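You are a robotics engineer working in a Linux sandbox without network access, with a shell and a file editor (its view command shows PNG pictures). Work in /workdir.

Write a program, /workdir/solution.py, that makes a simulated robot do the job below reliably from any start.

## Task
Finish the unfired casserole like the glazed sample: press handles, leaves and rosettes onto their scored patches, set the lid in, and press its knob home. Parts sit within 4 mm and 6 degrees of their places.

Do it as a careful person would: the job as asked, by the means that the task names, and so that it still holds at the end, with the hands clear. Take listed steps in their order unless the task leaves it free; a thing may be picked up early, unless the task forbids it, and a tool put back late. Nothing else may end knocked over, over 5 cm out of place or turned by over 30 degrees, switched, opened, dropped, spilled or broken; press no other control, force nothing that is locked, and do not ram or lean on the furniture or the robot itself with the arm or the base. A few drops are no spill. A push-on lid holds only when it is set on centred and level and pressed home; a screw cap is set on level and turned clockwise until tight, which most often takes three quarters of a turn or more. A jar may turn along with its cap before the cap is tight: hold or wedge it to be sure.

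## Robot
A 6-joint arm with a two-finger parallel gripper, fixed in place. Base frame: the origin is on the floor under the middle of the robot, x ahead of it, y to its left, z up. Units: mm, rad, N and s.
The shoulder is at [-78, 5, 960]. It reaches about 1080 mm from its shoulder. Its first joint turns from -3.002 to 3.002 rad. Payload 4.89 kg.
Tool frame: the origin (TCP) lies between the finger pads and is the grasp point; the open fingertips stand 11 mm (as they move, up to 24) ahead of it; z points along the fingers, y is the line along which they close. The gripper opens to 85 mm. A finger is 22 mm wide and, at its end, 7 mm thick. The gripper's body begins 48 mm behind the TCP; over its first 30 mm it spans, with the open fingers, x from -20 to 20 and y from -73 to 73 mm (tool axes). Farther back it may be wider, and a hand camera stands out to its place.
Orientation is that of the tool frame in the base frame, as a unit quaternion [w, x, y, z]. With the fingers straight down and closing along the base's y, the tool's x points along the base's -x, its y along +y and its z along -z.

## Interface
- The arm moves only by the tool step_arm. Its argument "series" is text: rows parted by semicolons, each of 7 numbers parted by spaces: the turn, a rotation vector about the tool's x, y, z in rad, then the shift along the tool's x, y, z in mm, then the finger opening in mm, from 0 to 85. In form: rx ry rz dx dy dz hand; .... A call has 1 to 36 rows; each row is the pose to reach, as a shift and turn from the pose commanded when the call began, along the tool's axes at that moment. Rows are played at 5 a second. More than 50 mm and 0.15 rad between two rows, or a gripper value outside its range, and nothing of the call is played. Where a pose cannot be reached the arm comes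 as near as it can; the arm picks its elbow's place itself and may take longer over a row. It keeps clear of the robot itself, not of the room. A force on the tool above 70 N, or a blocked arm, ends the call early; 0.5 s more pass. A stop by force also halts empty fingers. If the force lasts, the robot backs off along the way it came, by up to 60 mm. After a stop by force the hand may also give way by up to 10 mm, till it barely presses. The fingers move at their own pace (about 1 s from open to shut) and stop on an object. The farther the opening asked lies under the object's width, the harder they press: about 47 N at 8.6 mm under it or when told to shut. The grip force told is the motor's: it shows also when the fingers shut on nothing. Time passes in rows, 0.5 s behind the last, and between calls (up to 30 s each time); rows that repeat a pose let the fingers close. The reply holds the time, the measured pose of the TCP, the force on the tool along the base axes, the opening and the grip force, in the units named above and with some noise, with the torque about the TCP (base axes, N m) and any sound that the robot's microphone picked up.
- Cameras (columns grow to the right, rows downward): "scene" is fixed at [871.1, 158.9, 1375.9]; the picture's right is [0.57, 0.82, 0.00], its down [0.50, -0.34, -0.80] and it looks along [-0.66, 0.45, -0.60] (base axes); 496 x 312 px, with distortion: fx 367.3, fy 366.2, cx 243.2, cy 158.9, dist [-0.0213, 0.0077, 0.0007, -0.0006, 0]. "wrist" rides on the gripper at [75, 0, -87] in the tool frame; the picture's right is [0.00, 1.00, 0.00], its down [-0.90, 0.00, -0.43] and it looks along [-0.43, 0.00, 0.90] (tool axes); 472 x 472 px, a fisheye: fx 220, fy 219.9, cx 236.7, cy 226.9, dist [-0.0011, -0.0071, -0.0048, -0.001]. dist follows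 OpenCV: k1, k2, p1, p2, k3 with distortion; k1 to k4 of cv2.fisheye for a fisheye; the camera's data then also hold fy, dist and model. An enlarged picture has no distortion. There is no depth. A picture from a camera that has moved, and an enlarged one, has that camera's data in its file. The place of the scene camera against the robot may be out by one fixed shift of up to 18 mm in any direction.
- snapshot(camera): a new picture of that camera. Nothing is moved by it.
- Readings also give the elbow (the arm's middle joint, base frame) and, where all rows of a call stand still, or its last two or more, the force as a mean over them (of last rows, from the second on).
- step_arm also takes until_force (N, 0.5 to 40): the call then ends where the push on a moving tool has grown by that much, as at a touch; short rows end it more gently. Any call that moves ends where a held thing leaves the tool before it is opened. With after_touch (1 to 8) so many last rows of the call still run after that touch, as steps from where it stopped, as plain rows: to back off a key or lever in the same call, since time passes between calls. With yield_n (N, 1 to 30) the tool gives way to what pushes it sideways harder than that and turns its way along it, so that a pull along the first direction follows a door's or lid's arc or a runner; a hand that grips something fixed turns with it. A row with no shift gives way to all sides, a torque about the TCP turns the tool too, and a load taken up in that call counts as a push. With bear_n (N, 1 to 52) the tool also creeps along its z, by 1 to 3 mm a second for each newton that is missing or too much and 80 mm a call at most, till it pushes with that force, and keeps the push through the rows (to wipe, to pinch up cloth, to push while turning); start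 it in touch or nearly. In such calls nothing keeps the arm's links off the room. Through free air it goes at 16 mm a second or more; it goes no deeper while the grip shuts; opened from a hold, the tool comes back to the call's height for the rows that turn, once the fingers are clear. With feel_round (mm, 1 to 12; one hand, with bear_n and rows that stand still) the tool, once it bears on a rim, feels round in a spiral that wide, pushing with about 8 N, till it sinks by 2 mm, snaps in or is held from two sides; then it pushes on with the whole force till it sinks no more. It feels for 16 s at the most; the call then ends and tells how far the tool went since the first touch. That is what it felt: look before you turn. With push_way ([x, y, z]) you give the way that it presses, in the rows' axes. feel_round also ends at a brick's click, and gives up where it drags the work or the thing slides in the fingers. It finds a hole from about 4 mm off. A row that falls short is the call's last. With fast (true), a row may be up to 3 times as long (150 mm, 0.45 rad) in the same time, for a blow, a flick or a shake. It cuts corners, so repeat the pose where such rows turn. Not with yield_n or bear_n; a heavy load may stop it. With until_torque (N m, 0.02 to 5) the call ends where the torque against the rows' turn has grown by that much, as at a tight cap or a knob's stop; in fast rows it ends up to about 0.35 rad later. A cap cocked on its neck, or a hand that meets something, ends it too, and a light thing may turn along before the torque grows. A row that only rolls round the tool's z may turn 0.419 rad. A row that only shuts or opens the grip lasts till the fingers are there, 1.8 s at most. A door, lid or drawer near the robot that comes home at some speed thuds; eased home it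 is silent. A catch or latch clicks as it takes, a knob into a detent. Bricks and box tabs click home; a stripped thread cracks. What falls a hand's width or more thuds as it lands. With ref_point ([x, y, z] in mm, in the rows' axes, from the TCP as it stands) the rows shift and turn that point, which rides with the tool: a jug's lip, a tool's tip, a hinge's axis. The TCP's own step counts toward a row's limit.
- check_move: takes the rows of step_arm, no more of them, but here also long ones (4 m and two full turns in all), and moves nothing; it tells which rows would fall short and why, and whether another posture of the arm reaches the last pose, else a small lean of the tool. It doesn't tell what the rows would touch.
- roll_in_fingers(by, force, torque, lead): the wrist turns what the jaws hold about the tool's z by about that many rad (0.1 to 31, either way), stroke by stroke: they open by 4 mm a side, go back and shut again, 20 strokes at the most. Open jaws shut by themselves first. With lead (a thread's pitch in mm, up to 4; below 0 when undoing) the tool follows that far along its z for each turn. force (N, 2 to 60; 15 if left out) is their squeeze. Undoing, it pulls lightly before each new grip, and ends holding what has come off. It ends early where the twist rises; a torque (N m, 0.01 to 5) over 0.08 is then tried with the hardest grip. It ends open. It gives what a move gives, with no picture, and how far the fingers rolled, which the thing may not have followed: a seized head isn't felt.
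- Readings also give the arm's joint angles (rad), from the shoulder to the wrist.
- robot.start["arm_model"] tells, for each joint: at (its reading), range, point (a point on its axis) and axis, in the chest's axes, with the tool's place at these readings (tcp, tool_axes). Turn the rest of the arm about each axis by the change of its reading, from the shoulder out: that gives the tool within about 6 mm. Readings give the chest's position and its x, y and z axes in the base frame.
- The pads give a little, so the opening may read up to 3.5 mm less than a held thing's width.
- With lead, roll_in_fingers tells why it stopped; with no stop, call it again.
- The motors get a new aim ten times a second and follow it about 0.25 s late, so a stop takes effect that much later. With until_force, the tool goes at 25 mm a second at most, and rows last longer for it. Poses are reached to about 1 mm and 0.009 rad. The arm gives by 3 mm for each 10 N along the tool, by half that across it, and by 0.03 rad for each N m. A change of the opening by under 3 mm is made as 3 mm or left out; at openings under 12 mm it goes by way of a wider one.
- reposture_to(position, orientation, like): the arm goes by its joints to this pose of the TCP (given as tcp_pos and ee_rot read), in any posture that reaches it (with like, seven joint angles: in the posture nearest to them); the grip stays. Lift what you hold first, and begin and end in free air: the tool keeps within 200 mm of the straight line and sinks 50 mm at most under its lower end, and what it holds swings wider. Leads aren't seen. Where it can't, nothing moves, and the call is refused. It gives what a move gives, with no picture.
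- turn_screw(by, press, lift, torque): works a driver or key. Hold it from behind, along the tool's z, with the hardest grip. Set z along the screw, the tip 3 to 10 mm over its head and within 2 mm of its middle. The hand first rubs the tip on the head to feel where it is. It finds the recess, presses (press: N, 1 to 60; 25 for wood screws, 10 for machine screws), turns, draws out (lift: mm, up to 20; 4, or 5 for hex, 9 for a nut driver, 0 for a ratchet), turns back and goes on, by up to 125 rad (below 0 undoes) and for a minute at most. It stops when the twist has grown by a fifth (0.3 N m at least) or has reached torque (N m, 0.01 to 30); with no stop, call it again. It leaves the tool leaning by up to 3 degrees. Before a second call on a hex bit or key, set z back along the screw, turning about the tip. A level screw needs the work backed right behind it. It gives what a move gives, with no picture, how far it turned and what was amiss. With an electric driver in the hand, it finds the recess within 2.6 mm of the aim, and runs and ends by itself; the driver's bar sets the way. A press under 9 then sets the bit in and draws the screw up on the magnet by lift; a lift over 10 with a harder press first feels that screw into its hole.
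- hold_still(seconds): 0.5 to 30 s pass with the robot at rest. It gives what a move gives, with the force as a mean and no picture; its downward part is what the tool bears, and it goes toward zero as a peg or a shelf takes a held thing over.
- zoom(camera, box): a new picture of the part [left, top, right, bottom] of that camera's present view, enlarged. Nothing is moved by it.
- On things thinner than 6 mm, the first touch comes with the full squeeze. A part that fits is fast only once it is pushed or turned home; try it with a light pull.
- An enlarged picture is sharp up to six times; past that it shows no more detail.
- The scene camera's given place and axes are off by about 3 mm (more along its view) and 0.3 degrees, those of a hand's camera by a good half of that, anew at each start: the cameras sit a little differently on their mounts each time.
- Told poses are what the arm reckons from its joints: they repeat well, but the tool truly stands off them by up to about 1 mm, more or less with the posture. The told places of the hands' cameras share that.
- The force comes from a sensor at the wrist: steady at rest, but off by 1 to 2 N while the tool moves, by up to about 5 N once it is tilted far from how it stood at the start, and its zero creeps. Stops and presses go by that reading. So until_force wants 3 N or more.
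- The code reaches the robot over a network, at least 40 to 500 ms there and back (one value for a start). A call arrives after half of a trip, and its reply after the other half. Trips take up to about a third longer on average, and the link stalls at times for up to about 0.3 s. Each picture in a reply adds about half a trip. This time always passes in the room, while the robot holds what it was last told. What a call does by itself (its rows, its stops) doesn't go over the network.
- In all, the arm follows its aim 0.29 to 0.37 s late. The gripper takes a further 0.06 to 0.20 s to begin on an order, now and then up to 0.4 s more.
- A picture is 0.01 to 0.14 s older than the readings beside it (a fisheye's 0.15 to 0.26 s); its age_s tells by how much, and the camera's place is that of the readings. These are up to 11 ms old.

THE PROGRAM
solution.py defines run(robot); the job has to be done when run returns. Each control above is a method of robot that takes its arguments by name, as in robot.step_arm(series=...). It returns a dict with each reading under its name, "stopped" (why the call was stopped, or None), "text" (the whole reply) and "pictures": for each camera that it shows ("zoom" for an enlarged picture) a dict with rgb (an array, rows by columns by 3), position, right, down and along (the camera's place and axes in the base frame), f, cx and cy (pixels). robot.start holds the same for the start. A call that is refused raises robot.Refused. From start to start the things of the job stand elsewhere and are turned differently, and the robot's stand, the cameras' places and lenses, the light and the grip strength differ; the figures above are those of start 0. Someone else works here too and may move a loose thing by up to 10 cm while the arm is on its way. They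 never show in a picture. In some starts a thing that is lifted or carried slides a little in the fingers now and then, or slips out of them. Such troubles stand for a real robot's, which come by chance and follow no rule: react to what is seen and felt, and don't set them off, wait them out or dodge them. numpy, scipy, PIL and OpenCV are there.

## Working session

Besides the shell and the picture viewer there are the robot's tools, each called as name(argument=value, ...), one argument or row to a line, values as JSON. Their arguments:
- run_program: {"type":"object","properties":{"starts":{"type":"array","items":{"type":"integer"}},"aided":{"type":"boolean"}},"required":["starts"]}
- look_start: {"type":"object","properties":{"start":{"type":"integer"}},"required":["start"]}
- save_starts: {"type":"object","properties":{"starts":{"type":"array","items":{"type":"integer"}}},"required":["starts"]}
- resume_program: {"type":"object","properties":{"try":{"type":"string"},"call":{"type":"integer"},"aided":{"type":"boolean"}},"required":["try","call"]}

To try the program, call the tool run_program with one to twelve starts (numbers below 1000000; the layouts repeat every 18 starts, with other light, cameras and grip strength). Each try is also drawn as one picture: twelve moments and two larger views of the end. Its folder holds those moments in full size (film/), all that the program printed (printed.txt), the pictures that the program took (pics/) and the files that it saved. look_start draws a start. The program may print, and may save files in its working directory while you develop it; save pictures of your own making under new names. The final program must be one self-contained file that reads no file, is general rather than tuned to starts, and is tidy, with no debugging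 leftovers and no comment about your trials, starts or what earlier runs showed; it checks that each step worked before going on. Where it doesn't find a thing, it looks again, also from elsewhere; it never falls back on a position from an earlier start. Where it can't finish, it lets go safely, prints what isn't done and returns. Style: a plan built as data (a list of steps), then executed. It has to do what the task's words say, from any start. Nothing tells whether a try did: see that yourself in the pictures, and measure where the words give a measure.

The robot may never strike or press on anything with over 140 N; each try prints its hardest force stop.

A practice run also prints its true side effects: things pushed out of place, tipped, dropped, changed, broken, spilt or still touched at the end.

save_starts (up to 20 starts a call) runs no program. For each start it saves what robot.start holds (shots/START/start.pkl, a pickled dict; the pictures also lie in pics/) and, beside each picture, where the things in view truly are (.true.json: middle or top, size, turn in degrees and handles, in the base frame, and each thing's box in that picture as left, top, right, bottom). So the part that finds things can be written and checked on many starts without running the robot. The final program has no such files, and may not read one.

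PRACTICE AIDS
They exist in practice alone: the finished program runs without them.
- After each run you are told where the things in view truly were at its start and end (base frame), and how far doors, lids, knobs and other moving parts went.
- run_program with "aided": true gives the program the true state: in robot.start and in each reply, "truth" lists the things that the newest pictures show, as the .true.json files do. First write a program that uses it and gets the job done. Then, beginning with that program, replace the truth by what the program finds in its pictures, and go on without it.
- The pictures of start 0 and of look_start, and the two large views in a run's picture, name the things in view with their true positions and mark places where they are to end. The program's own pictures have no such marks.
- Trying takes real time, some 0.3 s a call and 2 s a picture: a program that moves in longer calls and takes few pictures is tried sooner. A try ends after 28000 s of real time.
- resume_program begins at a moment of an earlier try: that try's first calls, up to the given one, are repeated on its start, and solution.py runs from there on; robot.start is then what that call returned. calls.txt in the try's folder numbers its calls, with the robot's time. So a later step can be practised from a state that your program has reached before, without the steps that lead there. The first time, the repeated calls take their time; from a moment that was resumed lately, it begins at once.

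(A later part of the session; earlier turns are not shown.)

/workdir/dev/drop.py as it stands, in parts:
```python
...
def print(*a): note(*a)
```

run_program(
  starts=[42,43,44,45,46,47,48,49,50,51,52,53],
)

```text
start 42: the program ran to its end; ended at 1143 s after 540 calls; force stops 0; side effects: none; picture: runs/079_start42/film.png
truly, at the start (base frame, mm): loop handle middle [346.0, 592.0, 780.0], turned 49.0 degrees; loop handle middle [407.0, 540.0, 780.0], turned 49.0 degrees; clay leaf middle [294.0, 531.0, 769.0], turned -41.0 degrees; clay leaf middle [355.0, 479.0, 769.0], turned -41.0 degrees; clay rosette middle [242.0, 471.0, 769.0], turned -41.0 degrees; clay rosette middle [303.0, 418.0, 769.0], turned -41.0 degrees; knobless lid middle [75.0, 887.0, 757.0], turned 58.0 degrees; clay knob middle [-133.0, 759.0, 754.0], turned -142.0 degrees; slate slab middle [325.0, 505.0, 752.0], turned -41.0 degrees; red tape gun middle [491.0, 342.0, 769.0], turned 55.0 degrees; unfired casserole middle [173.0, 675.0, 803.0], turned -45.0 degrees
truly, at the end (base frame, mm): loop handle middle [98.0, 744.0, 844.0], turned 46.0 degrees; loop handle middle [239.0, 609.0, 844.0], turned 46.0 degrees; clay leaf middle [80.0, 688.0, 836.0], turned -98.0 degrees; clay leaf middle [184.0, 588.0, 836.0], turned -170.0 degrees; clay rosette middle [90.0, 633.0, 836.0], turned 28.0 degrees; clay rosette middle [130.0, 595.0, 836.0], turned 65.0 degrees; knobless lid middle [169.0, 677.0, 873.0], turned 44.0 degrees; clay knob middle [169.0, 677.0, 893.0], turned -157.0 degrees; unfired casserole middle [169.0, 677.0, 803.0], turned -44.0 degrees; slate slab middle [325.0, 505.0, 752.0], turned -41.0 degrees; glazed sample middle [315.0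, 986.0, 929.0], turned -45.0 degrees
truly, parts that move: brown carton left top flap turns from 90 (shut) to 0 (open) degrees: 0 at the start, 0 to 0 on the way, 0 at the end; brown carton left wall turns from 90 (shut) to 0 (open) degrees: 2 at the start, 2 to 2 on the way, 2 at the end; brown carton left bottom flap turns from 90 (shut) to 0 (open) degrees: 0 at the start, 0 to 0 on the way, 0 at the end; brown carton front bottom flap turns from 90 (shut) to 0 (open) degrees: 0 at the start, 0 to 0 on the way, 0 at the end; brown carton front top flap turns from 90 (shut) to 0 (open) degrees: 0 at the start, 0 to 0 on the way, 0 at the end; brown carton back top flap turns from 90 (shut) to 0 (open) degrees: 0 at the start, 0 to 0 on the way, 0 at the end; brown carton back wall turns from 90 (shut) to 0 (open) degrees: 178 at the start, 178 to 178 on the way, 178 at the end
press on the second handle: the handle is not on its seat #85 c198
press on the second handle: it slipped out of the fingers #169 c322
The casserole is finished. #259 c540

start 43: the program ran to its end; ended at 594 s after 300 calls; force stops 0; side effects: none; picture: runs/079_start43/film.png
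truly, at the start (base frame, mm): loop handle middle [449.0, 559.0, 780.0], turned 51.0 degrees; loop handle middle [512.0, 508.0, 780.0], turned 51.0 degrees; clay leaf middle [399.0, 496.0, 769.0], turned -39.0 degrees; clay leaf middle [461.0, 446.0, 769.0], turned -39.0 degrees; clay rosette middle [349.0, 434.0, 769.0], turned -39.0 degrees; clay rosette middle [411.0, 384.0, 769.0], turned -39.0 degrees; knobless lid middle [243.0, 919.0, 757.0], turned 118.0 degrees; clay knob middle [142.0, 728.0, 754.0], turned 5.0 degrees; slate slab middle [430.0, 471.0, 752.0], turned -39.0 degrees; red tape gun middle [633.0, 342.0, 769.0], turned 55.0 degrees
truly, at the end (base frame, mm): loop handle middle [243.0, 745.0, 843.0], turned 45.0 degrees; loop handle middle [382.0, 606.0, 843.0], turned 46.0 degrees; clay leaf middle [223.0, 689.0, 836.0], turned -99.0 degrees; clay leaf middle [327.0, 585.0, 836.0], turned 9.0 degrees; clay rosette middle [271.0, 594.0, 836.0], turned 63.0 degrees; clay rosette middle [233.0, 633.0, 836.0], turned 27.0 degrees; knobless lid middle [313.0, 674.0, 873.0], turned 104.0 degrees; clay knob middle [313.0, 674.0, 893.0], turned -9.0 degrees; unfired casserole middle [312.0, 675.0, 803.0], turned -45.0 degrees; slate slab middle [430.0, 471.0, 752.0], turned -39.0 degrees; glazed sample middle [456.0, 986.0, 929.0], turned -45.0 degrees
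truly, parts that move: brown carton left top flap turns from 90 (shut) to 0 (open) degrees: 0 at the start, 0 to 0 on the way, 0 at the end; brown carton left wall turns from 90 (shut) to 0 (open) degrees: 2 at the start, 2 to 2 on the way, 2 at the end; brown carton left bottom flap turns from 90 (shut) to 0 (open) degrees: 0 at the start, 0 to 0 on the way, 0 at the end; brown carton front bottom flap turns from 90 (shut) to 0 (open) degrees: 0 at the start, 0 to 0 on the way, 0 at the end
press on the second handle: the handle is not where it was #21 c48
The casserole is finished. #131 c300

start 44: the program ran to its end; ended at 563 s after 280 calls; force stops 0; side effects: none; picture: runs/079_start44/film.png
truly, at the start (base frame, mm): loop handle middle [489.0, 575.0, 780.0], turned 44.0 degrees; loop handle middle [545.0, 518.0, 780.0], turned 44.0 degrees; clay leaf middle [432.0, 519.0, 769.0], turned -46.0 degrees; clay leaf middle [488.0, 462.0, 769.0], turned -46.0 degrees; clay rosette middle [375.0, 463.0, 769.0], turned -46.0 degrees; clay rosette middle [431.0, 406.0, 769.0], turned -46.0 degrees; knobless lid middle [152.0, 845.0, 757.0], turned -50.0 degrees; clay knob middle [105.0, 686.0, 754.0], turned -137.0 degrees; slate slab middle [460.0, 491.0, 752.0], turned -46.0 degrees; red tape gun middle [633.0, 342.0, 769.0], turned 55.0 degrees; unfired casserole middle [315.0, 675.0, 803.0], turned -45.0 degrees
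truly, at the end (base frame, mm): loop handle middle [384.0, 607.0, 844.0], turned 46.0 degrees; loop handle middle [245.0, 744.0, 844.0], turned 45.0 degrees; clay leaf middle [225.0, 689.0, 836.0], turned -98.0 degrees; clay leaf middle [328.0, 586.0, 836.0], turned -171.0 degrees; clay rosette middle [273.0, 594.0, 836.0], turned 63.0 degrees; clay rosette middle [233.0, 634.0, 836.0], turned 27.0 degrees; knobless lid middle [314.0, 675.0, 873.0], turned -65.0 degrees; clay knob middle [314.0, 675.0, 893.0], turned -152.0 degrees; unfired casserole middle [314.0, 675.0, 803.0], turned -45.0 degrees; slate slab middle [460.0, 491.0, 752.0], turned -46.0 degrees; glazed sample middle [456.0, 986.0, 929.0], turned -45.0 degrees
truly, parts that move: brown carton left top flap turns from 90 (shut) to 0 (open) degrees: 0 at the start, 0 to 0 on the way, 0 at the end; brown carton left wall turns from 90 (shut) to 0 (open) degrees: 2 at the start, 2 to 2 on the way, 2 at the end; brown carton front top flap turns from 90 (shut) to 0 (open) degrees: 0 at the start, 0 to 0 on the way, 0 at the end; brown carton left bottom flap turns from 90 (shut) to 0 (open) degrees: 0 at the start, 0 to 0 on the way, 0 at the end; brown carton front bottom flap turns from 90 (shut) to 0 (open) degrees: 0 at the start, 0 to 0 on the way, 0 at the end
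The casserole is finished. #122 c280

start 45: the program ran to its end; ended at 531 s after 285 calls; force stops 0; side effects: none; picture: runs/079_start45/film.png
truly, at the start (base frame, mm): loop handle middle [539.0, 480.0, 780.0], turned 43.0 degrees; loop handle middle [593.0, 422.0, 780.0], turned 43.0 degrees; clay leaf middle [480.0, 425.0, 769.0], turned -47.0 degrees; clay leaf middle [535.0, 367.0, 769.0], turned -47.0 degrees; clay rosette middle [422.0, 371.0, 769.0], turned -47.0 degrees; clay rosette middle [477.0, 312.0, 769.0], turned -47.0 degrees; knobless lid middle [190.0, 760.0, 757.0], turned -137.0 degrees; clay knob middle [285.0, 453.0, 754.0], turned 65.0 degrees; unfired casserole middle [385.0, 605.0, 803.0], turned -45.0 degrees; slate slab middle [508.0, 396.0, 752.0], turned -47.0 degrees
truly, at the end (base frame, mm): loop handle middle [454.0, 535.0, 844.0], turned 45.0 degrees; loop handle middle [316.0, 673.0, 844.0], turned 45.0 degrees; clay leaf middle [296.0, 618.0, 836.0], turned -99.0 degrees; clay leaf middle [399.0, 515.0, 836.0], turned 10.0 degrees; clay rosette middle [305.0, 562.0, 836.0], turned 28.0 degrees; clay rosette middle [343.0, 524.0, 836.0], turned -118.0 degrees; knobless lid middle [385.0, 604.0, 873.0], turned -152.0 degrees; clay knob middle [385.0, 604.0, 893.0], turned 80.0 degrees; unfired casserole middle [385.0, 604.0, 803.0], turned -45.0 degrees; slate slab middle [508.0, 396.0, 752.0], turned -47.0 degrees; glazed sample middle [527.0, 916.0, 929.0], turned -45.0 degrees
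truly, parts that move: brown carton left top flap turns from 90 (shut) to 0 (open) degrees: 0 at the start, 0 to 0 on the way, 0 at the end; brown carton left wall turns from 90 (shut) to 0 (open) degrees: 2 at the start, 2 to 2 on the way, 2 at the end; brown carton left bottom flap turns from 90 (shut) to 0 (open) degrees: 0 at the start, 0 to 0 on the way, 0 at the end; brown carton front top flap turns from 90 (shut) to 0 (open) degrees: 0 at the start, 0 to 0 on the way, 0 at the end; brown carton front bottom flap turns from 90 (shut) to 0 (open) degrees: 0 at the start, 0 to 0 on the way, 0 at the end
set the lid in: it slipped out of the fingers #91 c198
The casserole is finished. #128 c285

start 46: the program ran to its end; ended at 1876 s after 772 calls; force stops 0; side effects: none; picture: runs/079_start46/film.png
truly, at the start (base frame, mm): loop handle middle [555.0, 568.0, 780.0], turned 41.0 degrees; loop handle middle [607.0, 508.0, 780.0], turned 41.0 degrees; clay leaf middle [494.0, 516.0, 769.0], turned -49.0 degrees; clay leaf middle [546.0, 455.0, 769.0], turned -49.0 degrees; clay rosette middle [434.0, 464.0, 769.0], turned -49.0 degrees; clay rosette middle [486.0, 403.0, 769.0], turned -49.0 degrees; knobless lid middle [301.0, 934.0, 757.0], turned 103.0 degrees; clay knob middle [143.0, 748.0, 754.0], turned -154.0 degrees; slate slab middle [520.0, 486.0, 752.0], turned -49.0 degrees; unfired casserole middle [385.0, 675.0, 803.0], turned -45.0 degrees; red tape gun middle [704.0, 342.0, 769.0], turned 55.0 degrees
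truly, at the end (base frame, mm): loop handle middle [444.0, 609.0, 843.0], turned 46.0 degrees; loop handle middle [303.0, 745.0, 844.0], turned 46.0 degrees; clay leaf middle [284.0, 688.0, 836.0], turned -97.0 degrees; clay leaf middle [389.0, 589.0, 836.0], turned -168.0 degrees; clay rosette middle [335.0, 596.0, 836.0], turned 65.0 degrees; clay rosette middle [294.0, 634.0, 836.0], turned 29.0 degrees; knobless lid middle [373.0, 675.0, 873.0], turned 90.0 degrees; clay knob middle [373.0, 675.0, 893.0], turned -163.0 degrees; unfired casserole middle [373.0, 677.0, 803.0], turned -43.0 degrees; slate slab middle [520.0, 486.0, 752.0], turned -49.0 degrees; glazed sample middle [527.0, 986.0, 929.0], turned -45.0 degrees
truly, parts that move: brown carton left top flap turns from 90 (shut) to 0 (open) degrees: 0 at the start, 0 to 0 on the way, 0 at the end; brown carton left wall turns from 90 (shut) to 0 (open) degrees: 2 at the start, 2 to 2 on the way, 2 at the end; brown carton front top flap turns from 90 (shut) to 0 (open) degrees: 0 at the start, 0 to 0 on the way, 0 at the end; brown carton left bottom flap turns from 90 (shut) to 0 (open) degrees: 0 at the start, 0 to 0 on the way, 0 at the end; brown carton front bottom flap turns from 90 (shut) to 0 (open) degrees: 0 at the start, 0 to 0 on the way, 0 at the end; brown carton back top flap turns from 90 (shut) to 0 (open) degrees: 0 at the start, 0 to 0 on the way, 0 at the end
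press on the first handle: the handle is not where it was #8 c16
press on the second handle: the handle is not on its seat #48 c123
press on the second handle: the handle can be neither pinched nor pushed as it lies #90 c178
press on the second handle: the handle can be neither pinched nor pushed as it lies #139 c252
The casserole is finished. #395 c772

start 47: the program ran to its end; ended at 666 s after 271 calls; force stops 0; side effects: none; picture: runs/079_start47/film.png
truly, at the start (base frame, mm): loop handle middle [449.0, 622.0, 780.0], turned 45.0 degrees; loop handle middle [507.0, 566.0, 780.0], turned 45.0 degrees; clay leaf middle [393.0, 565.0, 769.0], turned -45.0 degrees; clay leaf middle [450.0, 509.0, 769.0], turned -45.0 degrees; clay rosette middle [337.0, 508.0, 769.0], turned -45.0 degrees; clay rosette middle [394.0, 452.0, 769.0], turned -45.0 degrees; knobless lid middle [66.0, 824.0, 757.0], turned -137.0 degrees; clay knob middle [231.0, 955.0, 754.0], turned -113.0 degrees; white witness cone middle [-73.0, 874.0, 774.0], turned -45.0 degrees; unfired casserole middle [279.0, 711.0, 803.0], turned -45.0 degrees; pink witness cone middle [-48.0, 900.0, 774.0], turned -45.0 degrees; dark cone rack middle [-49.0, 898.0, 748.0], turned 45.0 degrees; yellow witness cone middle [-22.0, 925.0, 774.0], turned -45.0 degrees
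truly, at the end (base frame, mm): loop handle middle [345.0, 639.0, 844.0], turned 45.0 degrees; loop handle middle [207.0, 778.0, 843.0], turned 45.0 degrees; clay leaf middle [290.0, 620.0, 836.0], turned -173.0 degrees; clay leaf middle [188.0, 723.0, 836.0], turned -99.0 degrees; clay rosette middle [235.0, 628.0, 836.0], turned 63.0 degrees; clay rosette middle [196.0, 668.0, 836.0], turned 27.0 degrees; knobless lid middle [277.0, 709.0, 873.0], turned -151.0 degrees; clay knob middle [277.0, 709.0, 893.0], turned -128.0 degrees; unfired casserole middle [276.0, 709.0, 803.0], turned -45.0 degrees; slate slab middle [422.0, 537.0, 752.0], turned -45.0 degrees; glazed sample middle [421.0, 1022.0, 929.0], turned -45.0 degrees
truly, parts that move: brown carton left top flap turns from 90 (shut) to 0 (open) degrees: 0 at the start, 0 to 0 on the way, 0 at the end; brown carton left wall turns from 90 (shut) to 0 (open) degrees: 2 at the start, 2 to 2 on the way, 2 at the end; brown carton left bottom flap turns from 90 (shut) to 0 (open) degrees: 0 at the start, 0 to 0 on the way, 0 at the end
The casserole is finished. #120 c271

start 48: the program ran to its end; ended at 569 s after 273 calls; force stops 0; side effects: none; picture: runs/079_start48/film.png
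truly, at the start (base frame, mm): loop handle middle [497.0, 464.0, 780.0], turned 44.0 degrees; loop handle middle [552.0, 407.0, 780.0], turned 44.0 degrees; clay leaf middle [439.0, 409.0, 769.0], turned -46.0 degrees; clay leaf middle [495.0, 351.0, 769.0], turned -46.0 degrees; clay rosette middle [382.0, 353.0, 769.0], turned -46.0 degrees; clay rosette middle [437.0, 296.0, 769.0], turned -46.0 degrees; knobless lid middle [277.0, 818.0, 757.0], turned 151.0 degrees; clay knob middle [201.0, 676.0, 754.0], turned -179.0 degrees; white witness cone middle [-3.0, 733.0, 774.0], turned -45.0 degrees; pink witness cone middle [23.0, 758.0, 774.0], turned -45.0 degrees; unfired casserole middle [350.0, 569.0, 803.0], turned -45.0 degrees; dark cone rack middle [21.0, 757.0, 748.0], turned 45.0 degrees; yellow witness cone middle [48.0, 784.0, 774.0], turned -45.0 degrees
truly, at the end (base frame, mm): loop handle middle [279.0, 638.0, 844.0], turned 44.0 degrees; loop handle middle [416.0, 498.0, 843.0], turned 44.0 degrees; clay leaf middle [259.0, 583.0, 836.0], turned -99.0 degrees; clay leaf middle [361.0, 479.0, 836.0], turned 8.0 degrees; clay rosette middle [306.0, 489.0, 836.0], turned 62.0 degrees; clay rosette middle [267.0, 529.0, 836.0], turned 27.0 degrees; knobless lid middle [347.0, 569.0, 873.0], turned 136.0 degrees; clay knob middle [347.0, 569.0, 893.0], turned 169.0 degrees; unfired casserole middle [348.0, 569.0, 803.0], turned -46.0 degrees; slate slab middle [467.0, 380.0, 752.0], turned -46.0 degrees; glazed sample middle [491.0, 880.0, 929.0], turned -45.0 degrees
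truly, parts that move: brown carton left top flap turns from 90 (shut) to 0 (open) degrees: 0 at the start, 0 to 0 on the way, 0 at the end; brown carton left wall turns from 90 (shut) to 0 (open) degrees: 2 at the start, 2 to 2 on the way, 2 at the end
The casserole is finished. #118 c273

start 49: the program ran to its end; ended at 821 s after 442 calls; force stops 0; side effects: none; picture: runs/079_start49/film.png
truly, at the start (base frame, mm): loop handle middle [444.0, 605.0, 780.0], turned 45.0 degrees; loop handle middle [500.0, 548.0, 780.0], turned 45.0 degrees; clay leaf middle [387.0, 548.0, 769.0], turned -45.0 degrees; clay leaf middle [444.0, 491.0, 769.0], turned -45.0 degrees; clay rosette middle [331.0, 491.0, 769.0], turned -45.0 degrees; clay rosette middle [387.0, 435.0, 769.0], turned -45.0 degrees; knobless lid middle [164.0, 916.0, 757.0], turned 65.0 degrees; clay knob middle [57.0, 639.0, 754.0], turned -125.0 degrees; unfired casserole middle [244.0, 675.0, 803.0], turned -45.0 degrees
truly, at the end (base frame, mm): loop handle middle [312.0, 604.0, 844.0], turned 45.0 degrees; loop handle middle [174.0, 743.0, 843.0], turned 44.0 degrees; clay leaf middle [256.0, 583.0, 836.0], turned -171.0 degrees; clay leaf middle [154.0, 687.0, 836.0], turned -99.0 degrees; clay rosette middle [162.0, 632.0, 836.0], turned 26.0 degrees; clay rosette middle [201.0, 593.0, 836.0], turned 62.0 degrees; knobless lid middle [242.0, 672.0, 873.0], turned 49.0 degrees; clay knob middle [242.0, 672.0, 893.0], turned -140.0 degrees; unfired casserole middle [243.0, 673.0, 803.0], turned -45.0 degrees; slate slab middle [416.0, 520.0, 752.0], turned -45.0 degrees; glazed sample middle [385.0, 986.0, 929.0], turned -45.0 degrees
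truly, parts that move: brown carton left top flap turns from 90 (shut) to 0 (open) degrees: 0 at the start, 0 to 0 on the way, 0 at the end; brown carton left wall turns from 90 (shut) to 0 (open) degrees: 2 at the start, 2 to 2 on the way, 2 at the end; brown carton front top flap turns from 90 (shut) to 0 (open) degrees: 0 at the start, 0 to 0 on the way, 0 at the end; brown carton left bottom flap turns from 90 (shut) to 0 (open) degrees: 0 at the start, 0 to 0 on the way, 0 at the end; brown carton front bottom flap turns from 90 (shut) to 0 (open) degrees: 0 at the start, 0 to 0 on the way, 0 at the end
press on the first handle: the handle sits askew in the fingers #40 c122
press on the second leaf: the leaf is not where it was #85 c234
The casserole is finished. #175 c442

start 50: the program ran to its end; ended at 702 s after 345 calls; force stops 0; side effects: none; picture: runs/079_start50/film.png
truly, at the start (base frame, mm): loop handle middle [507.0, 522.0, 780.0], turned 43.0 degrees; loop handle middle [561.0, 464.0, 780.0], turned 43.0 degrees; clay leaf middle [448.0, 467.0, 769.0], turned -47.0 degrees; clay leaf middle [503.0, 409.0, 769.0], turned -47.0 degrees; clay rosette middle [390.0, 412.0, 769.0], turned -47.0 degrees; clay rosette middle [445.0, 354.0, 769.0], turned -47.0 degrees; knobless lid middle [233.0, 861.0, 757.0], turned -110.0 degrees; clay knob middle [56.0, 659.0, 754.0], turned -39.0 degrees; unfired casserole middle [315.0, 605.0, 803.0], turned -45.0 degrees; slate slab middle [476.0, 438.0, 752.0], turned -47.0 degrees
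truly, at the end (base frame, mm): loop handle middle [242.0, 669.0, 844.0], turned 45.0 degrees; loop handle middle [380.0, 529.0, 844.0], turned 45.0 degrees; clay leaf middle [222.0, 612.0, 836.0], turned -99.0 degrees; clay leaf middle [325.0, 510.0, 836.0], turned 9.0 degrees; clay rosette middle [271.0, 519.0, 836.0], turned 63.0 degrees; clay rosette middle [232.0, 557.0, 836.0], turned 27.0 degrees; knobless lid middle [312.0, 599.0, 873.0], turned -124.0 degrees; clay knob middle [312.0, 599.0, 893.0], turned -53.0 degrees; unfired casserole middle [312.0, 599.0, 803.0], turned -45.0 degrees; slate slab middle [476.0, 438.0, 752.0], turned -47.0 degrees; glazed sample middle [456.0, 916.0, 929.0], turned -45.0 degrees
truly, parts that move: brown carton left top flap turns from 90 (shut) to 0 (open) degrees: 0 at the start, 0 to 0 on the way, 0 at the end; brown carton left wall turns from 90 (shut) to 0 (open) degrees: 2 at the start, 2 to 2 on the way, 2 at the end; brown carton front top flap turns from 90 (shut) to 0 (open) degrees: 0 at the start, 0 to 0 on the way, 0 at the end; brown carton left bottom flap turns from 90 (shut) to 0 (open) degrees: 0 at the start, 0 to 0 on the way, 0 at the end
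The casserole is finished. #142 c345

start 51: the program ran to its end; ended at 905 s after 377 calls; force stops 0; side effects: none; picture: runs/079_start51/film.png
truly, at the start (base frame, mm): loop handle middle [558.0, 583.0, 780.0], turned 46.0 degrees; loop handle middle [615.0, 527.0, 780.0], turned 46.0 degrees; clay leaf middle [502.0, 525.0, 769.0], turned -44.0 degrees; clay leaf middle [559.0, 470.0, 769.0], turned -44.0 degrees; clay rosette middle [446.0, 468.0, 769.0], turned -44.0 degrees; clay rosette middle [504.0, 412.0, 769.0], turned -44.0 degrees; knobless lid middle [162.0, 774.0, 757.0], turned 59.0 degrees; clay knob middle [311.0, 534.0, 754.0], turned -57.0 degrees; red tape gun middle [704.0, 342.0, 769.0], turned 55.0 degrees; slate slab middle [531.0, 497.0, 752.0], turned -44.0 degrees
truly, at the end (base frame, mm): loop handle middle [314.0, 741.0, 844.0], turned 44.0 degrees; loop handle middle [451.0, 601.0, 844.0], turned 45.0 degrees; clay leaf middle [293.0, 684.0, 836.0], turned -99.0 degrees; clay leaf middle [396.0, 581.0, 836.0], turned 11.0 degrees; clay rosette middle [342.0, 590.0, 836.0], turned 63.0 degrees; clay rosette middle [301.0, 630.0, 836.0], turned 27.0 degrees; knobless lid middle [383.0, 670.0, 873.0], turned 43.0 degrees; clay knob middle [383.0, 670.0, 893.0], turned -43.0 degrees; unfired casserole middle [382.0, 671.0, 803.0], turned -45.0 degrees; slate slab middle [531.0, 497.0, 752.0], turned -44.0 degrees; glazed sample middle [527.0, 986.0, 929.0], turned -45.0 degrees
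truly, parts that move: brown carton left top flap turns from 90 (shut) to 0 (open) degrees: 0 at the start, 0 to 0 on the way, 0 at the end; brown carton left wall turns from 90 (shut) to 0 (open) degrees: 2 at the start, 2 to 2 on the way, 2 at the end; brown carton left bottom flap turns from 90 (shut) to 0 (open) degrees: 0 at the start, 0 to 0 on the way, 0 at the end; brown carton front top flap turns from 90 (shut) to 0 (open) degrees: 0 at the start, 0 to 0 on the way, 0 at the end; brown carton front bottom flap turns from 90 (shut) to 0 (open) degrees: 0 at the start, 0 to 0 on the way, 0 at the end
press on the first handle: the handle is not where it was #8 c16
press on the first handle: the fingers met something beside the handle #15 c30
press on the first handle: the fingers met something beside the handle #23 c46
The casserole is finished. #164 c377

start 52: the program ran to its end; ended at 854 s after 399 calls; force stops 0; side effects: none; picture: runs/079_start52/film.png
truly, at the start (base frame, mm): loop handle middle [410.0, 578.0, 780.0], turned 45.0 degrees; loop handle middle [467.0, 521.0, 780.0], turned 45.0 degrees; clay leaf middle [354.0, 521.0, 769.0], turned -45.0 degrees; clay leaf middle [410.0, 465.0, 769.0], turned -45.0 degrees; clay rosette middle [297.0, 465.0, 769.0], turned -45.0 degrees; clay rosette middle [353.0, 408.0, 769.0], turned -45.0 degrees; knobless lid middle [76.0, 831.0, 757.0], turned -4.0 degrees; clay knob middle [58.0, 649.0, 754.0], turned -123.0 degrees; unfired casserole middle [244.0, 675.0, 803.0], turned -45.0 degrees; white witness cone middle [-109.0, 839.0, 774.0], turned -45.0 degrees; pink witness cone middle [-83.0, 864.0, 774.0], turned -45.0 degrees; dark cone rack middle [-85.0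, 863.0, 748.0], turned 45.0 degrees; yellow witness cone middle [-58.0, 890.0, 774.0], turned -45.0 degrees
truly, at the end (base frame, mm): loop handle middle [310.0, 608.0, 844.0], turned 46.0 degrees; loop handle middle [170.0, 745.0, 844.0], turned 45.0 degrees; clay leaf middle [256.0, 587.0, 836.0], turned -170.0 degrees; clay leaf middle [150.0, 687.0, 836.0], turned -98.0 degrees; clay rosette middle [159.0, 634.0, 836.0], turned 28.0 degrees; clay rosette middle [200.0, 594.0, 836.0], turned 64.0 degrees; knobless lid middle [239.0, 675.0, 873.0], turned -19.0 degrees; clay knob middle [239.0, 675.0, 893.0], turned -134.0 degrees; unfired casserole middle [239.0, 676.0, 803.0], turned -44.0 degrees; slate slab middle [382.0, 493.0, 752.0], turned -45.0 degrees; glazed sample middle [385.0, 986.0, 929.0], turned -45.0 degrees
truly, parts that move: brown carton left top flap turns from 90 (shut) to 0 (open) degrees: 0 at the start, 0 to 0 on the way, 0 at the end; brown carton left wall turns from 90 (shut) to 0 (open) degrees: 2 at the start, 2 to 2 on the way, 2 at the end; brown carton left bottom flap turns from 90 (shut) to 0 (open) degrees: 0 at the start, 0 to 0 on the way, 0 at the end; brown carton front top flap turns from 90 (shut) to 0 (open) degrees: 0 at the start, 0 to 0 on the way, 0 at the end
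press on the first handle: the handle is not where it was #8 c16
press on the second rosette: it slipped out of the fingers #81 c198
The casserole is finished. #166 c399

start 53: the program ran to its end; ended at 553 s after 303 calls; force stops 0; side effects: none; picture: runs/079_start53/film.png
truly, at the start (base frame, mm): loop handle middle [508.0, 531.0, 780.0], turned 48.0 degrees; loop handle middle [567.0, 477.0, 780.0], turned 48.0 degrees; clay leaf middle [454.0, 472.0, 769.0], turned -42.0 degrees; clay leaf middle [513.0, 418.0, 769.0], turned -42.0 degrees; clay rosette middle [400.0, 413.0, 769.0], turned -42.0 degrees; clay rosette middle [459.0, 359.0, 769.0], turned -42.0 degrees; knobless lid middle [253.0, 905.0, 757.0], turned 64.0 degrees; clay knob middle [187.0, 683.0, 754.0], turned -138.0 degrees; slate slab middle [484.0, 445.0, 752.0], turned -42.0 degrees; unfired casserole middle [350.0, 640.0, 803.0], turned -45.0 degrees
truly, at the end (base frame, mm): loop handle middle [281.0, 710.0, 843.0], turned 45.0 degrees; loop handle middle [419.0, 571.0, 843.0], turned 45.0 degrees; clay leaf middle [260.0, 655.0, 835.0], turned -99.0 degrees; clay leaf middle [362.0, 551.0, 836.0], turned 9.0 degrees; clay rosette middle [269.0, 599.0, 836.0], turned 27.0 degrees; clay rosette middle [308.0, 560.0, 836.0], turned 61.0 degrees; knobless lid middle [350.0, 641.0, 873.0], turned 48.0 degrees; clay knob middle [350.0, 641.0, 893.0], turned 177.0 degrees; unfired casserole middle [350.0, 640.0, 803.0], turned -45.0 degrees; slate slab middle [484.0, 445.0, 752.0], turned -42.0 degrees; glazed sample middle [491.0, 951.0, 929.0], turned -45.0 degrees
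truly, parts that move: brown carton left top flap turns from 90 (shut) to 0 (open) degrees: 0 at the start, 0 to 0 on the way, 0 at the end; brown carton left wall turns from 90 (shut) to 0 (open) degrees: 2 at the start, 2 to 2 on the way, 2 at the end; brown carton left bottom flap turns from 90 (shut) to 0 (open) degrees: 0 at the start, 0 to 0 on the way, 0 at the end; brown carton front bottom flap turns from 90 (shut) to 0 (open) degrees: 0 at the start, 0 to 0 on the way, 0 at the end
press on the first handle: the handle is not where it was #8 c16
The casserole is finished. #139 c303
```

```bash
cd /workdir && for s in 42 46; do echo == $s; awk '/found handle/{p=1} p{print} /not on its seat/{exit}' runs/079_start$s/notes.txt | cut -c1-100 | sed 's/^ *//' | paste -sd'|' | fold -w 4000; done; echo == 49;  awk '/found handle/{p=1} p{print} /found leaf/{exit}' runs/079_start49/notes.txt | cut -c1-100 | sed 's/^ *//' | paste -sd'|'; cat tmp/sh.py
```

```text
== 42
found handle 406.7,540.6,765.0 49.4 #7 c14|handle at 406.4,540.1,765.0 lean 0.00 10.8 17.8 #9 c19|touch 1.3,-0.4,0.1,-0.2 proud -4.0 #12 c27|force 3.8 #12 c28|eased 1.3,-0.4,0.1,-0.2 gap 1.2 #14 c31|check -0.5,-0.1,-2.0,0.6 0.73,1.00 #16 c36|found handle 346.0,592.3,765.0 49.4 #18 c40|handle at 345.9,592.2,765.0 lean 10.0 11.1 17.7 #20 c45|touch -0.9,-0.6,0.6,0.4 proud -4.5 #23 c54|force 3.0 #23 c54|eased -0.5,-0.6,0.0,0.3 gap 1.8 #25 c57|check -0.7,-1.3,-2.5,-0.9 0.80,1.00 #27 c62|found leaf 354.8,479.5,765.0 139.0 #29 c65|leaf at 354.3,479.4,765.0 lean 0.00 16.7 17.8 #31 c70|touch 1.2,-0.6,0.1,-1.2 proud 1.8 #34 c79|force 4.3 #34 c79|eased 1.2,-0.7,0.1,-1.7 gap 2.0 #36 c82|check -1.3,0.7,0.0,-1.4 0.96,1.00 #38 c87|found leaf 293.5,531.5,765.0 139.1 #40 c90|leaf at 293.1,531.3,765.0 lean 0.00 16.7 17.2 #42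 c95|touch 0.4,0.2,0.2,-0.6 proud 0.50 #45 c104|force 3.6 #45 c104|eased 0.5,0.1,0.2,-0.3 gap 2.6 #47 c107|check 1.1,-0.2,-0.0,0.1 0.97,1.00 #49 c112|found rosette 302.5,418.8,765.0 4.1 #51 c115|rosette at 302.3,418.8,765.0 lean 0.00 24.0 17.2 #53 c120|touch -0.6,-0.3,-0.2,0.1 proud -0.1 #56 c129|force 4.6 #56 c129|eased -0.7,-0.3,-0.2,0.0 gap 2.4 #58 c132|check -0.4,-0.1,0.0,0.1 0.90,0.85 #60 c138|found rosette 241.7,471.1,765.0 4.3 #62 c141|rosette at 241.7,470.9,765.0 lean 0.00 24.0 18.6 #64 c146|touch -1.6,0.3,0.3,11.6 proud 1.9 #67 c154|touch 0.0,-0.4,-0.3,0.3 proud 1.5 #69 c161|force 5.3 #69 c162|eased 0.2,-2.8,-0.3,-0.4 gap -0.2 #71 c165|touch 0.1,-0.7,-0.2,6.4 proud 1.1 #73 c173|touch 0.3,0.1,-0.0,0.2 proud 0.80 #75 c180|force 3.7 #75 c180|eased 1.1,0.2,-0.0,0.7 gap 2.6 #77 c183|check 0.6,0.1,0.0,-0.1 0.87,1.00 #79 c188|check -1.0,-0.3,-2.8,0.8 0.75,1.00 #81 c191|check 1.6,4.0,-1.5,-7.3 0.30,0.85 #83 c195|check -2.3,-13.7,2.9,4.8 0.17,0.18 #85 c198|press on the second handle: the handle is not on its seat #85 c198
== 46
found handle 556.3,568.3,765.0 40.5 #7 c14|press on the first handle: the handle is not where it was #8 c16|check -2.0,2.6,-0.0,4.2 0.31,0.81 #10 c21|check 4.9,-15.5,1.6,4.8 0.16,0.03 #12 c24|found handle 550.2,515.3,765.0 43.9 #14 c28|handle at 550.7,515.3,765.0 lean 0.00 10.8 18.5 #16 c33|touch 2.6,0.5,-0.1,-0.8 proud -0.7 #19 c41|touch -1.7,0.1,-0.2,1.5 proud -0.9 #21 c48|touch 1.6,-0.1,-0.4,-0.7 proud -1.3 #23 c57|force 4.0 #23 c57|eased 2.4,0.3,0.2,-1.5 gap 1.7 #25 c60|check -1.0,-0.5,-2.3,-0.2 0.72,1.00 #27 c65|found handle 607.8,507.7,765.0 40.6 #29 c69|handle at 608.0,507.4,765.0 lean 10.0 11.2 21.1 #31 c74|touch -1.9,1.4,0.1,-0.5 proud -2.7 #34 c85|touch -0.5,0.1,-0.2,-0.3 proud -2.6 #36 c92|force 5.4 #36 c93|eased -0.5,-2.0,-0.5,0.1 gap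 -0.5 #38 c96|touch -0.0,-2.3,-5.9,-0.2 proud -3.0 #40 c104|touch -0.1,0.1,-0.6,-0.0 proud -2.8 #42 c111|force 5.2 #42 c112|eased -0.1,0.3,-0.2,-0.1 gap 2.4 #44 c115|check 4.5,3.1,1.3,-1.7 0.36,0.83 #46 c120|check 0.2,4.4,2.8,2.6 0.09,0.40 #48 c123|press on the second handle: the handle is not on its seat #48 c123
== 49
found handle 500.3,548.9,765.0 45.1 #7 c15|handle at 499.8,548.9,765.0 lean 0.00 10.6 20.2 #9 c20|touch 1.0,-0.5,0.1,-0.1 proud 0.30 #12 c30|force 3.5 #12 c30|eased 1.2,-0.5,-0.1,-0.1 gap 0.66 #14 c33|touch 1.1,1.1,3.6,-1.1 proud 0.82 #16 c41|touch 0.1,-0.1,1.5,0.7 proud 0.23 #18 c48|force 3.6 #18 c50|eased 0.1,-0.2,0.1,0.6 gap 0.63 #20 c53|touch -0.4,1.5,4.7,-0.7 proud -0.3 #22 c61|touch -0.2,0.2,1.7,0.8 proud -0.9 #24 c68|force 4.5 #24 c70|eased 0.1,0.0,0.1,1.0 gap 0.47 #26 c73|touch -1.9,0.7,4.3,-0.6 proud -0.9 #28 c81|touch 1.1,0.2,2.0,0.3 proud -1.6 #30 c88|force 4.5 #30 c89|eased 1.8,-0.2,0.1,0.5 gap -0.2 #32 c92|touch -0.3,0.6,3.6,0.1 proud -1.3 #34 c100|touch -0.7,0.6,0.1,1.2 proud -2.0 #36 c107|force 5.6 #36 c111|eased 0.2,3.2,1.2,-0.3 gap -0.3 #38 c114|press on the first handle: the handle sits askew in the fingers #40 c122|check -1.5,2.4,0.2,5.2 0.33,0.82 #42 c131|check -3.6,-1.6,1.3,-8.1 0.18,0.34 #44 c134|found handle 443.6,605.0,765.0 45.2 #46 c138|handle at 443.4,605.4,765.0 lean 0.00 11.0 20.3 #48 c143|touch 1.3,-0.1,0.1,-0.1 proud 0.60 #51 c151|force 3.1 #51 c153|eased 0.6,0.1,-0.0,0.3 gap 0.63 #53 c156|touch 0.2,-0.6,-0.2,-0.1 proud 0.95 #55 c164|force 4.5 #55 c166|eased 0.5,-0.5,-0.3,-0.3 gap 0.91 #57 c169|check 1.1,0.0,-1.6,0.5 0.75,1.00 #59 c174|found handle 503.5,546.0,765.0 45.1 #61 c178|handle at 502.5,545.6,765.0 lean 10.0 11.0 19.7 #63 c183|touch 1.4,-0.7,0.3,0.8 proud 0.11 #66 c193|force 3.8 #66 c193|eased 1.3,-0.6,0.5,0.5 gap 2.0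 #68 c196|check 0.4,-1.0,-2.4,-1.0 0.77,1.00 #70 c201|found leaf 386.9,548.6,765.0 135.5 #72 c204
# sh.py RUN idx-list ncols size [raw]
import sys,pickle
exec(open('/workdir/tmp/off.py').read().split('def tpot')[0])
def sheet(ims,n,sz=None,name='m'):
    ims=[cv2.resize(i,(sz,sz),interpolation=cv2.INTER_AREA) if sz else i for i in ims]
    while len(ims)%n: ims.append(np.zeros_like(ims[0]))
    cv2.imwrite(f'/workdir/tmp/{name}.png',np.vstack([np.hstack(ims[r:r+n]) for r in range(0,len(ims),n)]))
def LV(l): return View(l,l['tool'],l['w'],l['mount'])
def render(l,i,sz,raw=False):
    v=LV(l); k=sz/l['rgb'].shape[1]; im=cv2.resize(np.ascontiguousarray(l['rgb'][...,::-1]),(sz,sz),interpolation=cv2.INTER_AREA if k<1 else cv2.INTER_CUBIC)
    if not raw:
        for (s,T,g,cov),col in zip(l['fits'][-2:],[(255,255,0),(255,0,255)]):
            for p in v.outline(globals()[s],T,[(globals()[a],b) for a,b in cov])[1]: cv2.circle(im,tuple(np.int32(((p+.5)*k-.5)*16)),8,col,-1,cv2.LINE_AA,4)
    cv2.putText(im,f"{i} {l['tag'].split()[0]} "+' '.join(f'{x:.2f}' for x in l.get('seen',())),(4,14),0,0.5,(255,255,255),1,cv2.LINE_AA); return im
if __name__=='__main__' and len(sys.argv)>3:
    ims=[]
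    for spec in sys.argv[1].split('+'):
        r,idx=spec.split(':'); L=load(r)
        for part in idx.split(','):
            a,*b=part.split('-'); ims+=[render(L[i],i,int(sys.argv[3]),len(sys.argv)>4) for i in range(int(a),min(len(L),int((b or [a])[0])+1))]
    sheet(ims,int(sys.argv[2]))
```

```bash
cd /workdir && grep -n "def load" -A6 tmp/off.py; python tmp/sh.py 079_start46:35-46 4 380 raw
```

```text
5:def load(r):
6-    L=pickle.load(open(f'/workdir/runs/{r}/log.pkl','rb'))
7-    for l in L:
8-        if l['rgb'].ndim<3: l['rgb']=cv2.imdecode(l['rgb'],1)
9-    return L
10-def V(l,m=np.zeros(3)):
11-    v=View(l,l['tool'],l['w'],m); v.l=l; return v
```

View /workdir/tmp/m.png

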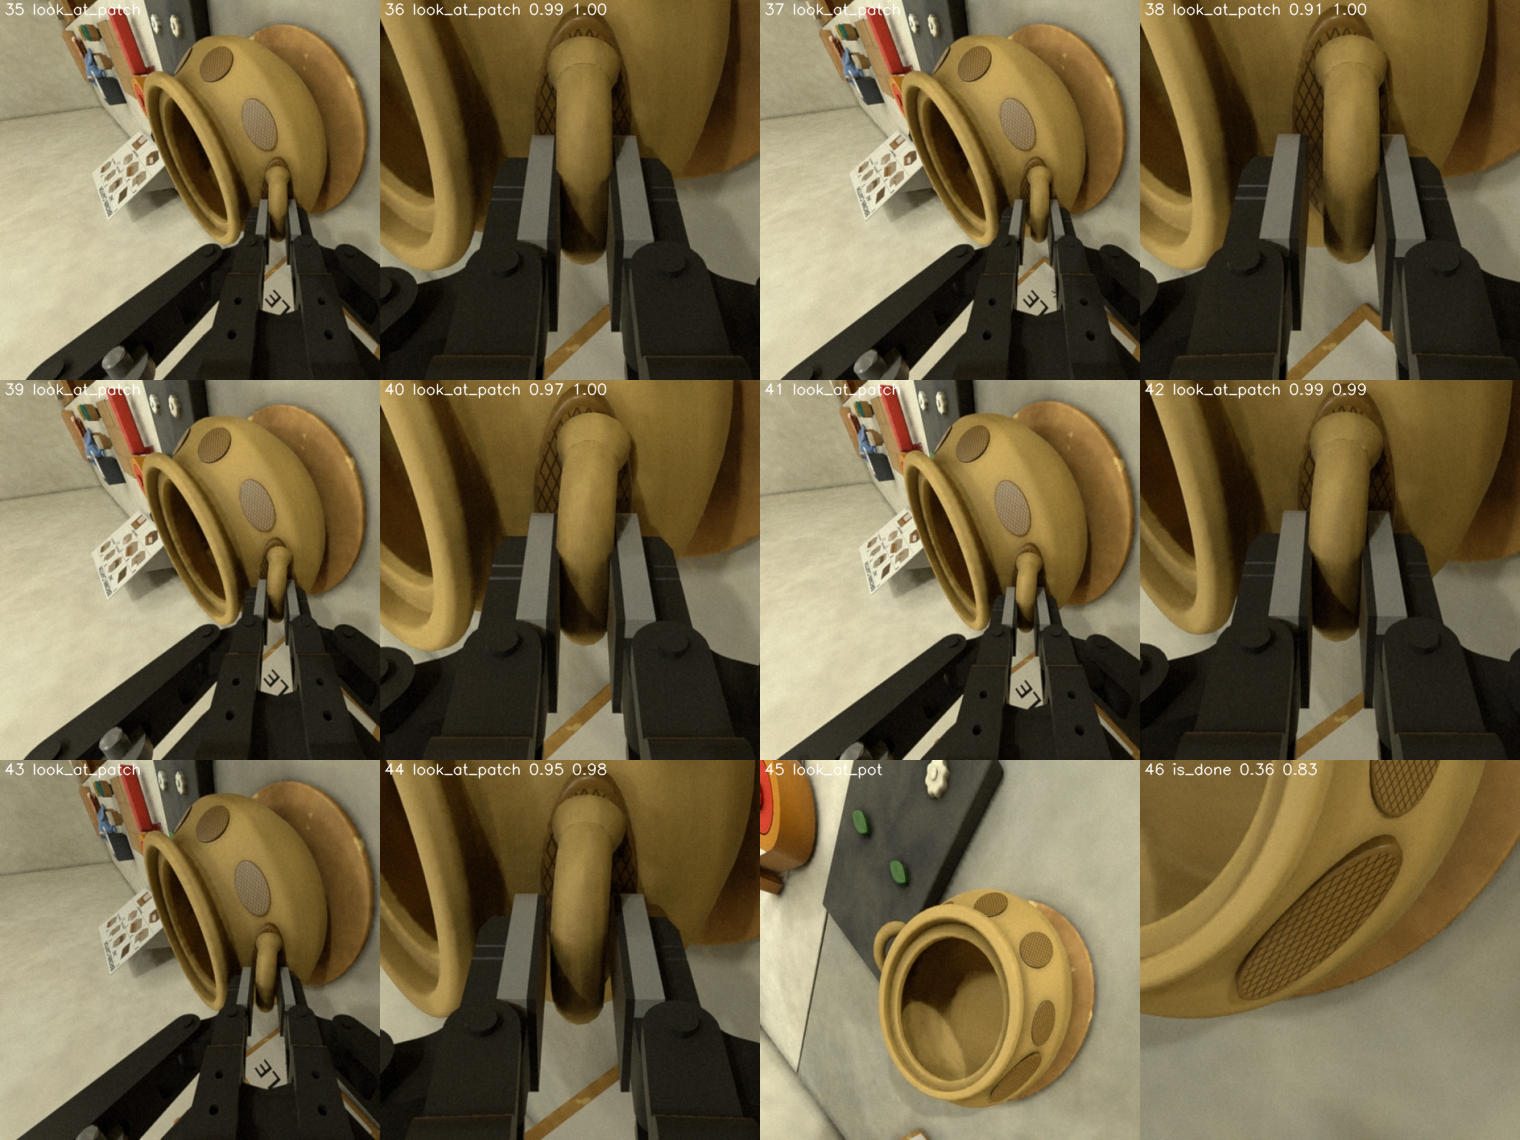

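```bash
cd /workdir && sed -n 112,121p runs/079_start46/calls.txt | cut -c1-330; python tmp/sh.py 079_start42:26,27,37,43,48,54,59,65,66,70,78,82 4 380 raw
```

```text
112 254.7 s step_arm
113 257.4 s step_arm
114 257.8 s zoom
115 258.5 s zoom
116 260.3 s step_arm
117 262.2 s step_arm
118 269.3 s step_arm
119 269.7 s zoom
120 270.4 s zoom
121 275.5 s step_arm
```

View /workdir/tmp/m.png

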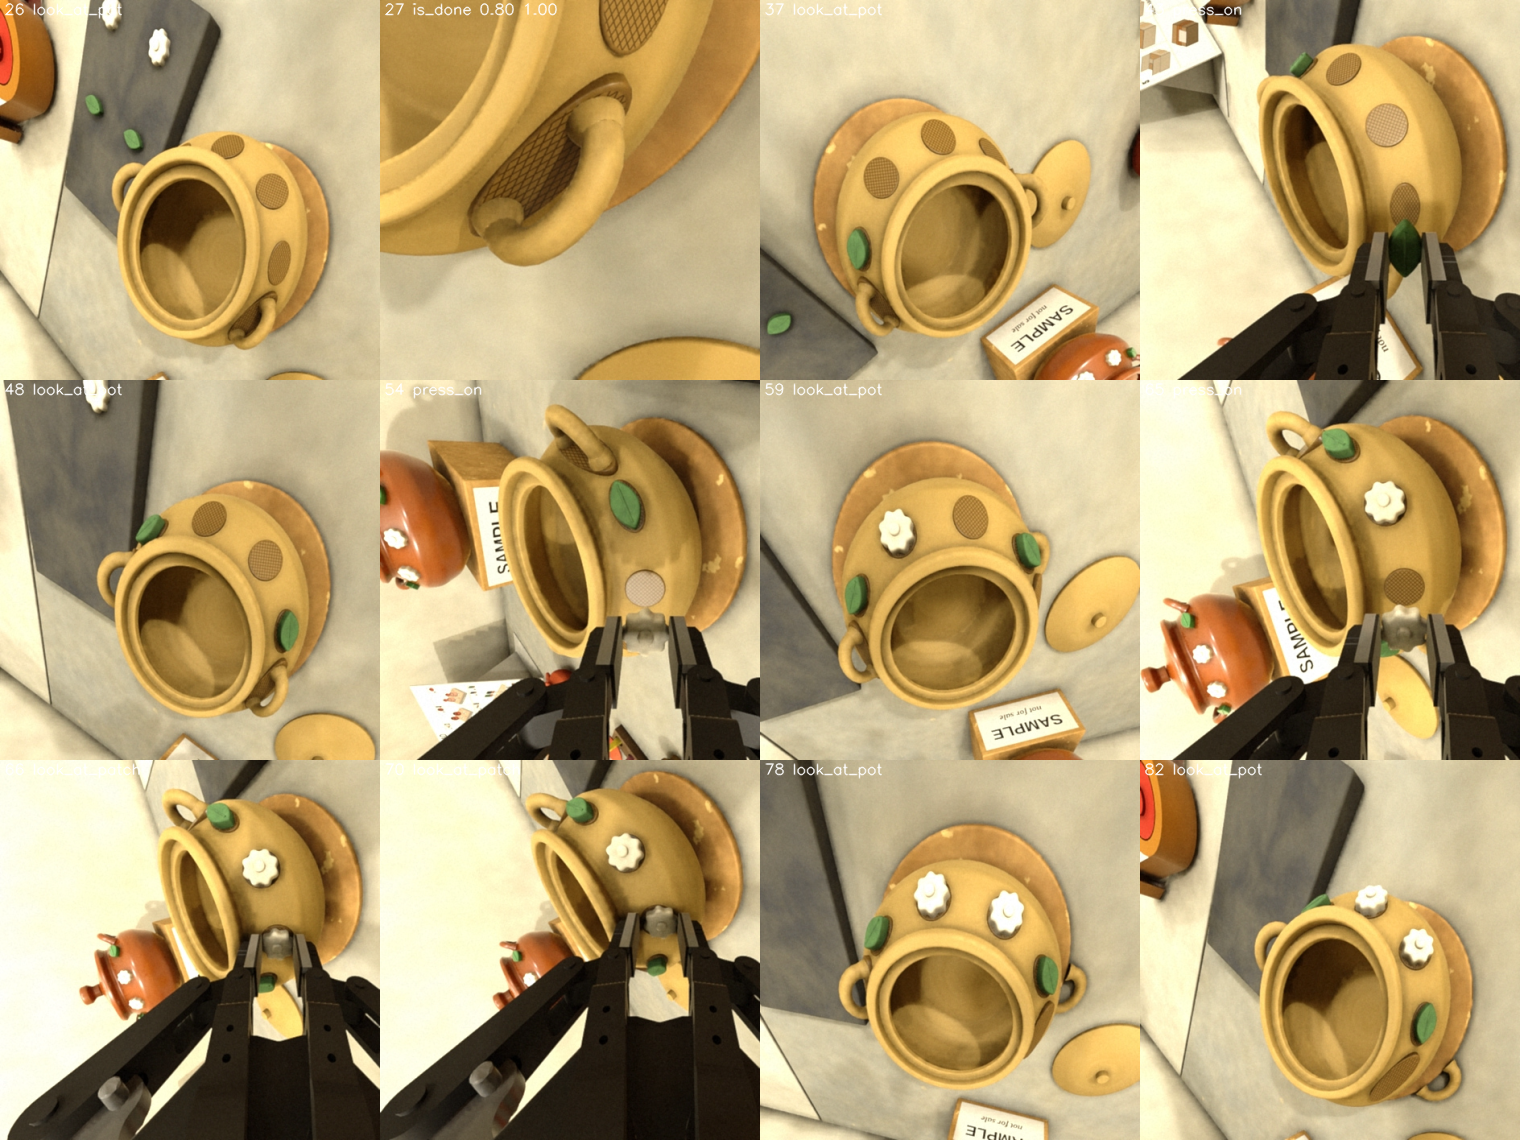

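```bash
cd /workdir && cat x.sh; sed -n 146,190p runs/079_start42/calls.txt | paste -sd' '; ls runs/079_start42/pics | wc -l;  ls runs/079_start42/pics | sed -n 130,140p
```

```text
#!/bin/bash
cd /workdir; cat src/a_base.py src/b_shapes.py src/c_sight.py src/d_job.py dev/tail.py dev/xlib2.py > solution.py; echo "$1" >> solution.py
python -c "import runpy; runpy.run_path(\"solution.py\"); print(\"ok\")"
146 301.7 s step_arm 147 309.4 s step_arm 148 309.5 s zoom 149 310.7 s step_arm 150 311.9 s step_arm 151 315.4 s step_arm 152 316.7 s step_arm 153 316.8 s zoom 154 317.0 s zoom 155 318.2 s step_arm 156 319.5 s step_arm 157 320.7 s step_arm 158 325.2 s step_arm 159 326.4 s step_arm 160 326.5 s zoom 161 326.7 s zoom 162 328.1 s step_arm 163 331.0 s step_arm 164 331.1 s zoom 165 331.2 s zoom 166 332.9 s step_arm 167 335.1 s step_arm 168 336.2 s step_arm 169 337.5 s step_arm 170 341.5 s step_arm 171 342.8 s step_arm 172 342.8 s zoom 173 343.0 s zoom 174 344.2 s step_arm 175 345.3 s step_arm 176 346.6 s step_arm 177 351.0 s step_arm 178 352.3 s step_arm 179 352.3 s zoom 180 352.5 s zoom 181 355.1 s step_arm 182 355.1 s zoom 183 355.3 s zoom 184 356.5 s step_arm 185 358.0 s step_arm 186 363.3 s step_arm 187 363.3 s zoom 188 363.5 s zoom 189 370.0 s step_arm 190 370.0 s zoom
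522
173_zoom.png
175_zoom.json
175_zoom.png
179_zoom.json
179_zoom.png
184_zoom.json
184_zoom.png
185_zoom.json
185_zoom.png
192_zoom.json
192_zoom.png
```

```bash
cd /workdir && cat dev/xlib2.py; cat > solution.py <<'E'
def run(robot):
    s = robot.start
    print(s["text"][:420].replace("\n", " | "))
    for cam in ("wrist", "scene"):
        r = robot.snapshot(camera=cam)
E
```

```text
def run(robot):
    """resume anywhere: lift the hand, survey anew, and go on with STEPS"""
    class R:
        def __getattr__(self, k):
            v = getattr(robot, k)
            if k == 'start':
                if not hasattr(R, 's'):
                    R.s = dict(robot.start); R.s['pictures'] = {c: robot.snapshot(camera=c)['pictures'][c] for c in ('scene', 'wrist')}
                return R.s
            if k == 'Refused': return v
            def call(**kw):
                CALLS[0] += 1; r = v(**kw)
                heard = [l for l in r['text'].split('\n') if 'heard' in l]
                if heard: note('     ', *heard)
                return r
            return call
    try: body(Job(R()))
    except Exception: print(traceback.format_exc()[-900:])
    finally: dump()
def again(j, done, first, last=None, tries=4):
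    j.bearings = rad(np.arange(210, 240))
    j.placed = {PLAN[i] for i in done}
    j.begun = list(j.placed) + [PLAN[first]]
    for step in PLAN[first:(last or first) + 1]:
        print(step.text, j.finish(step, tries))
```

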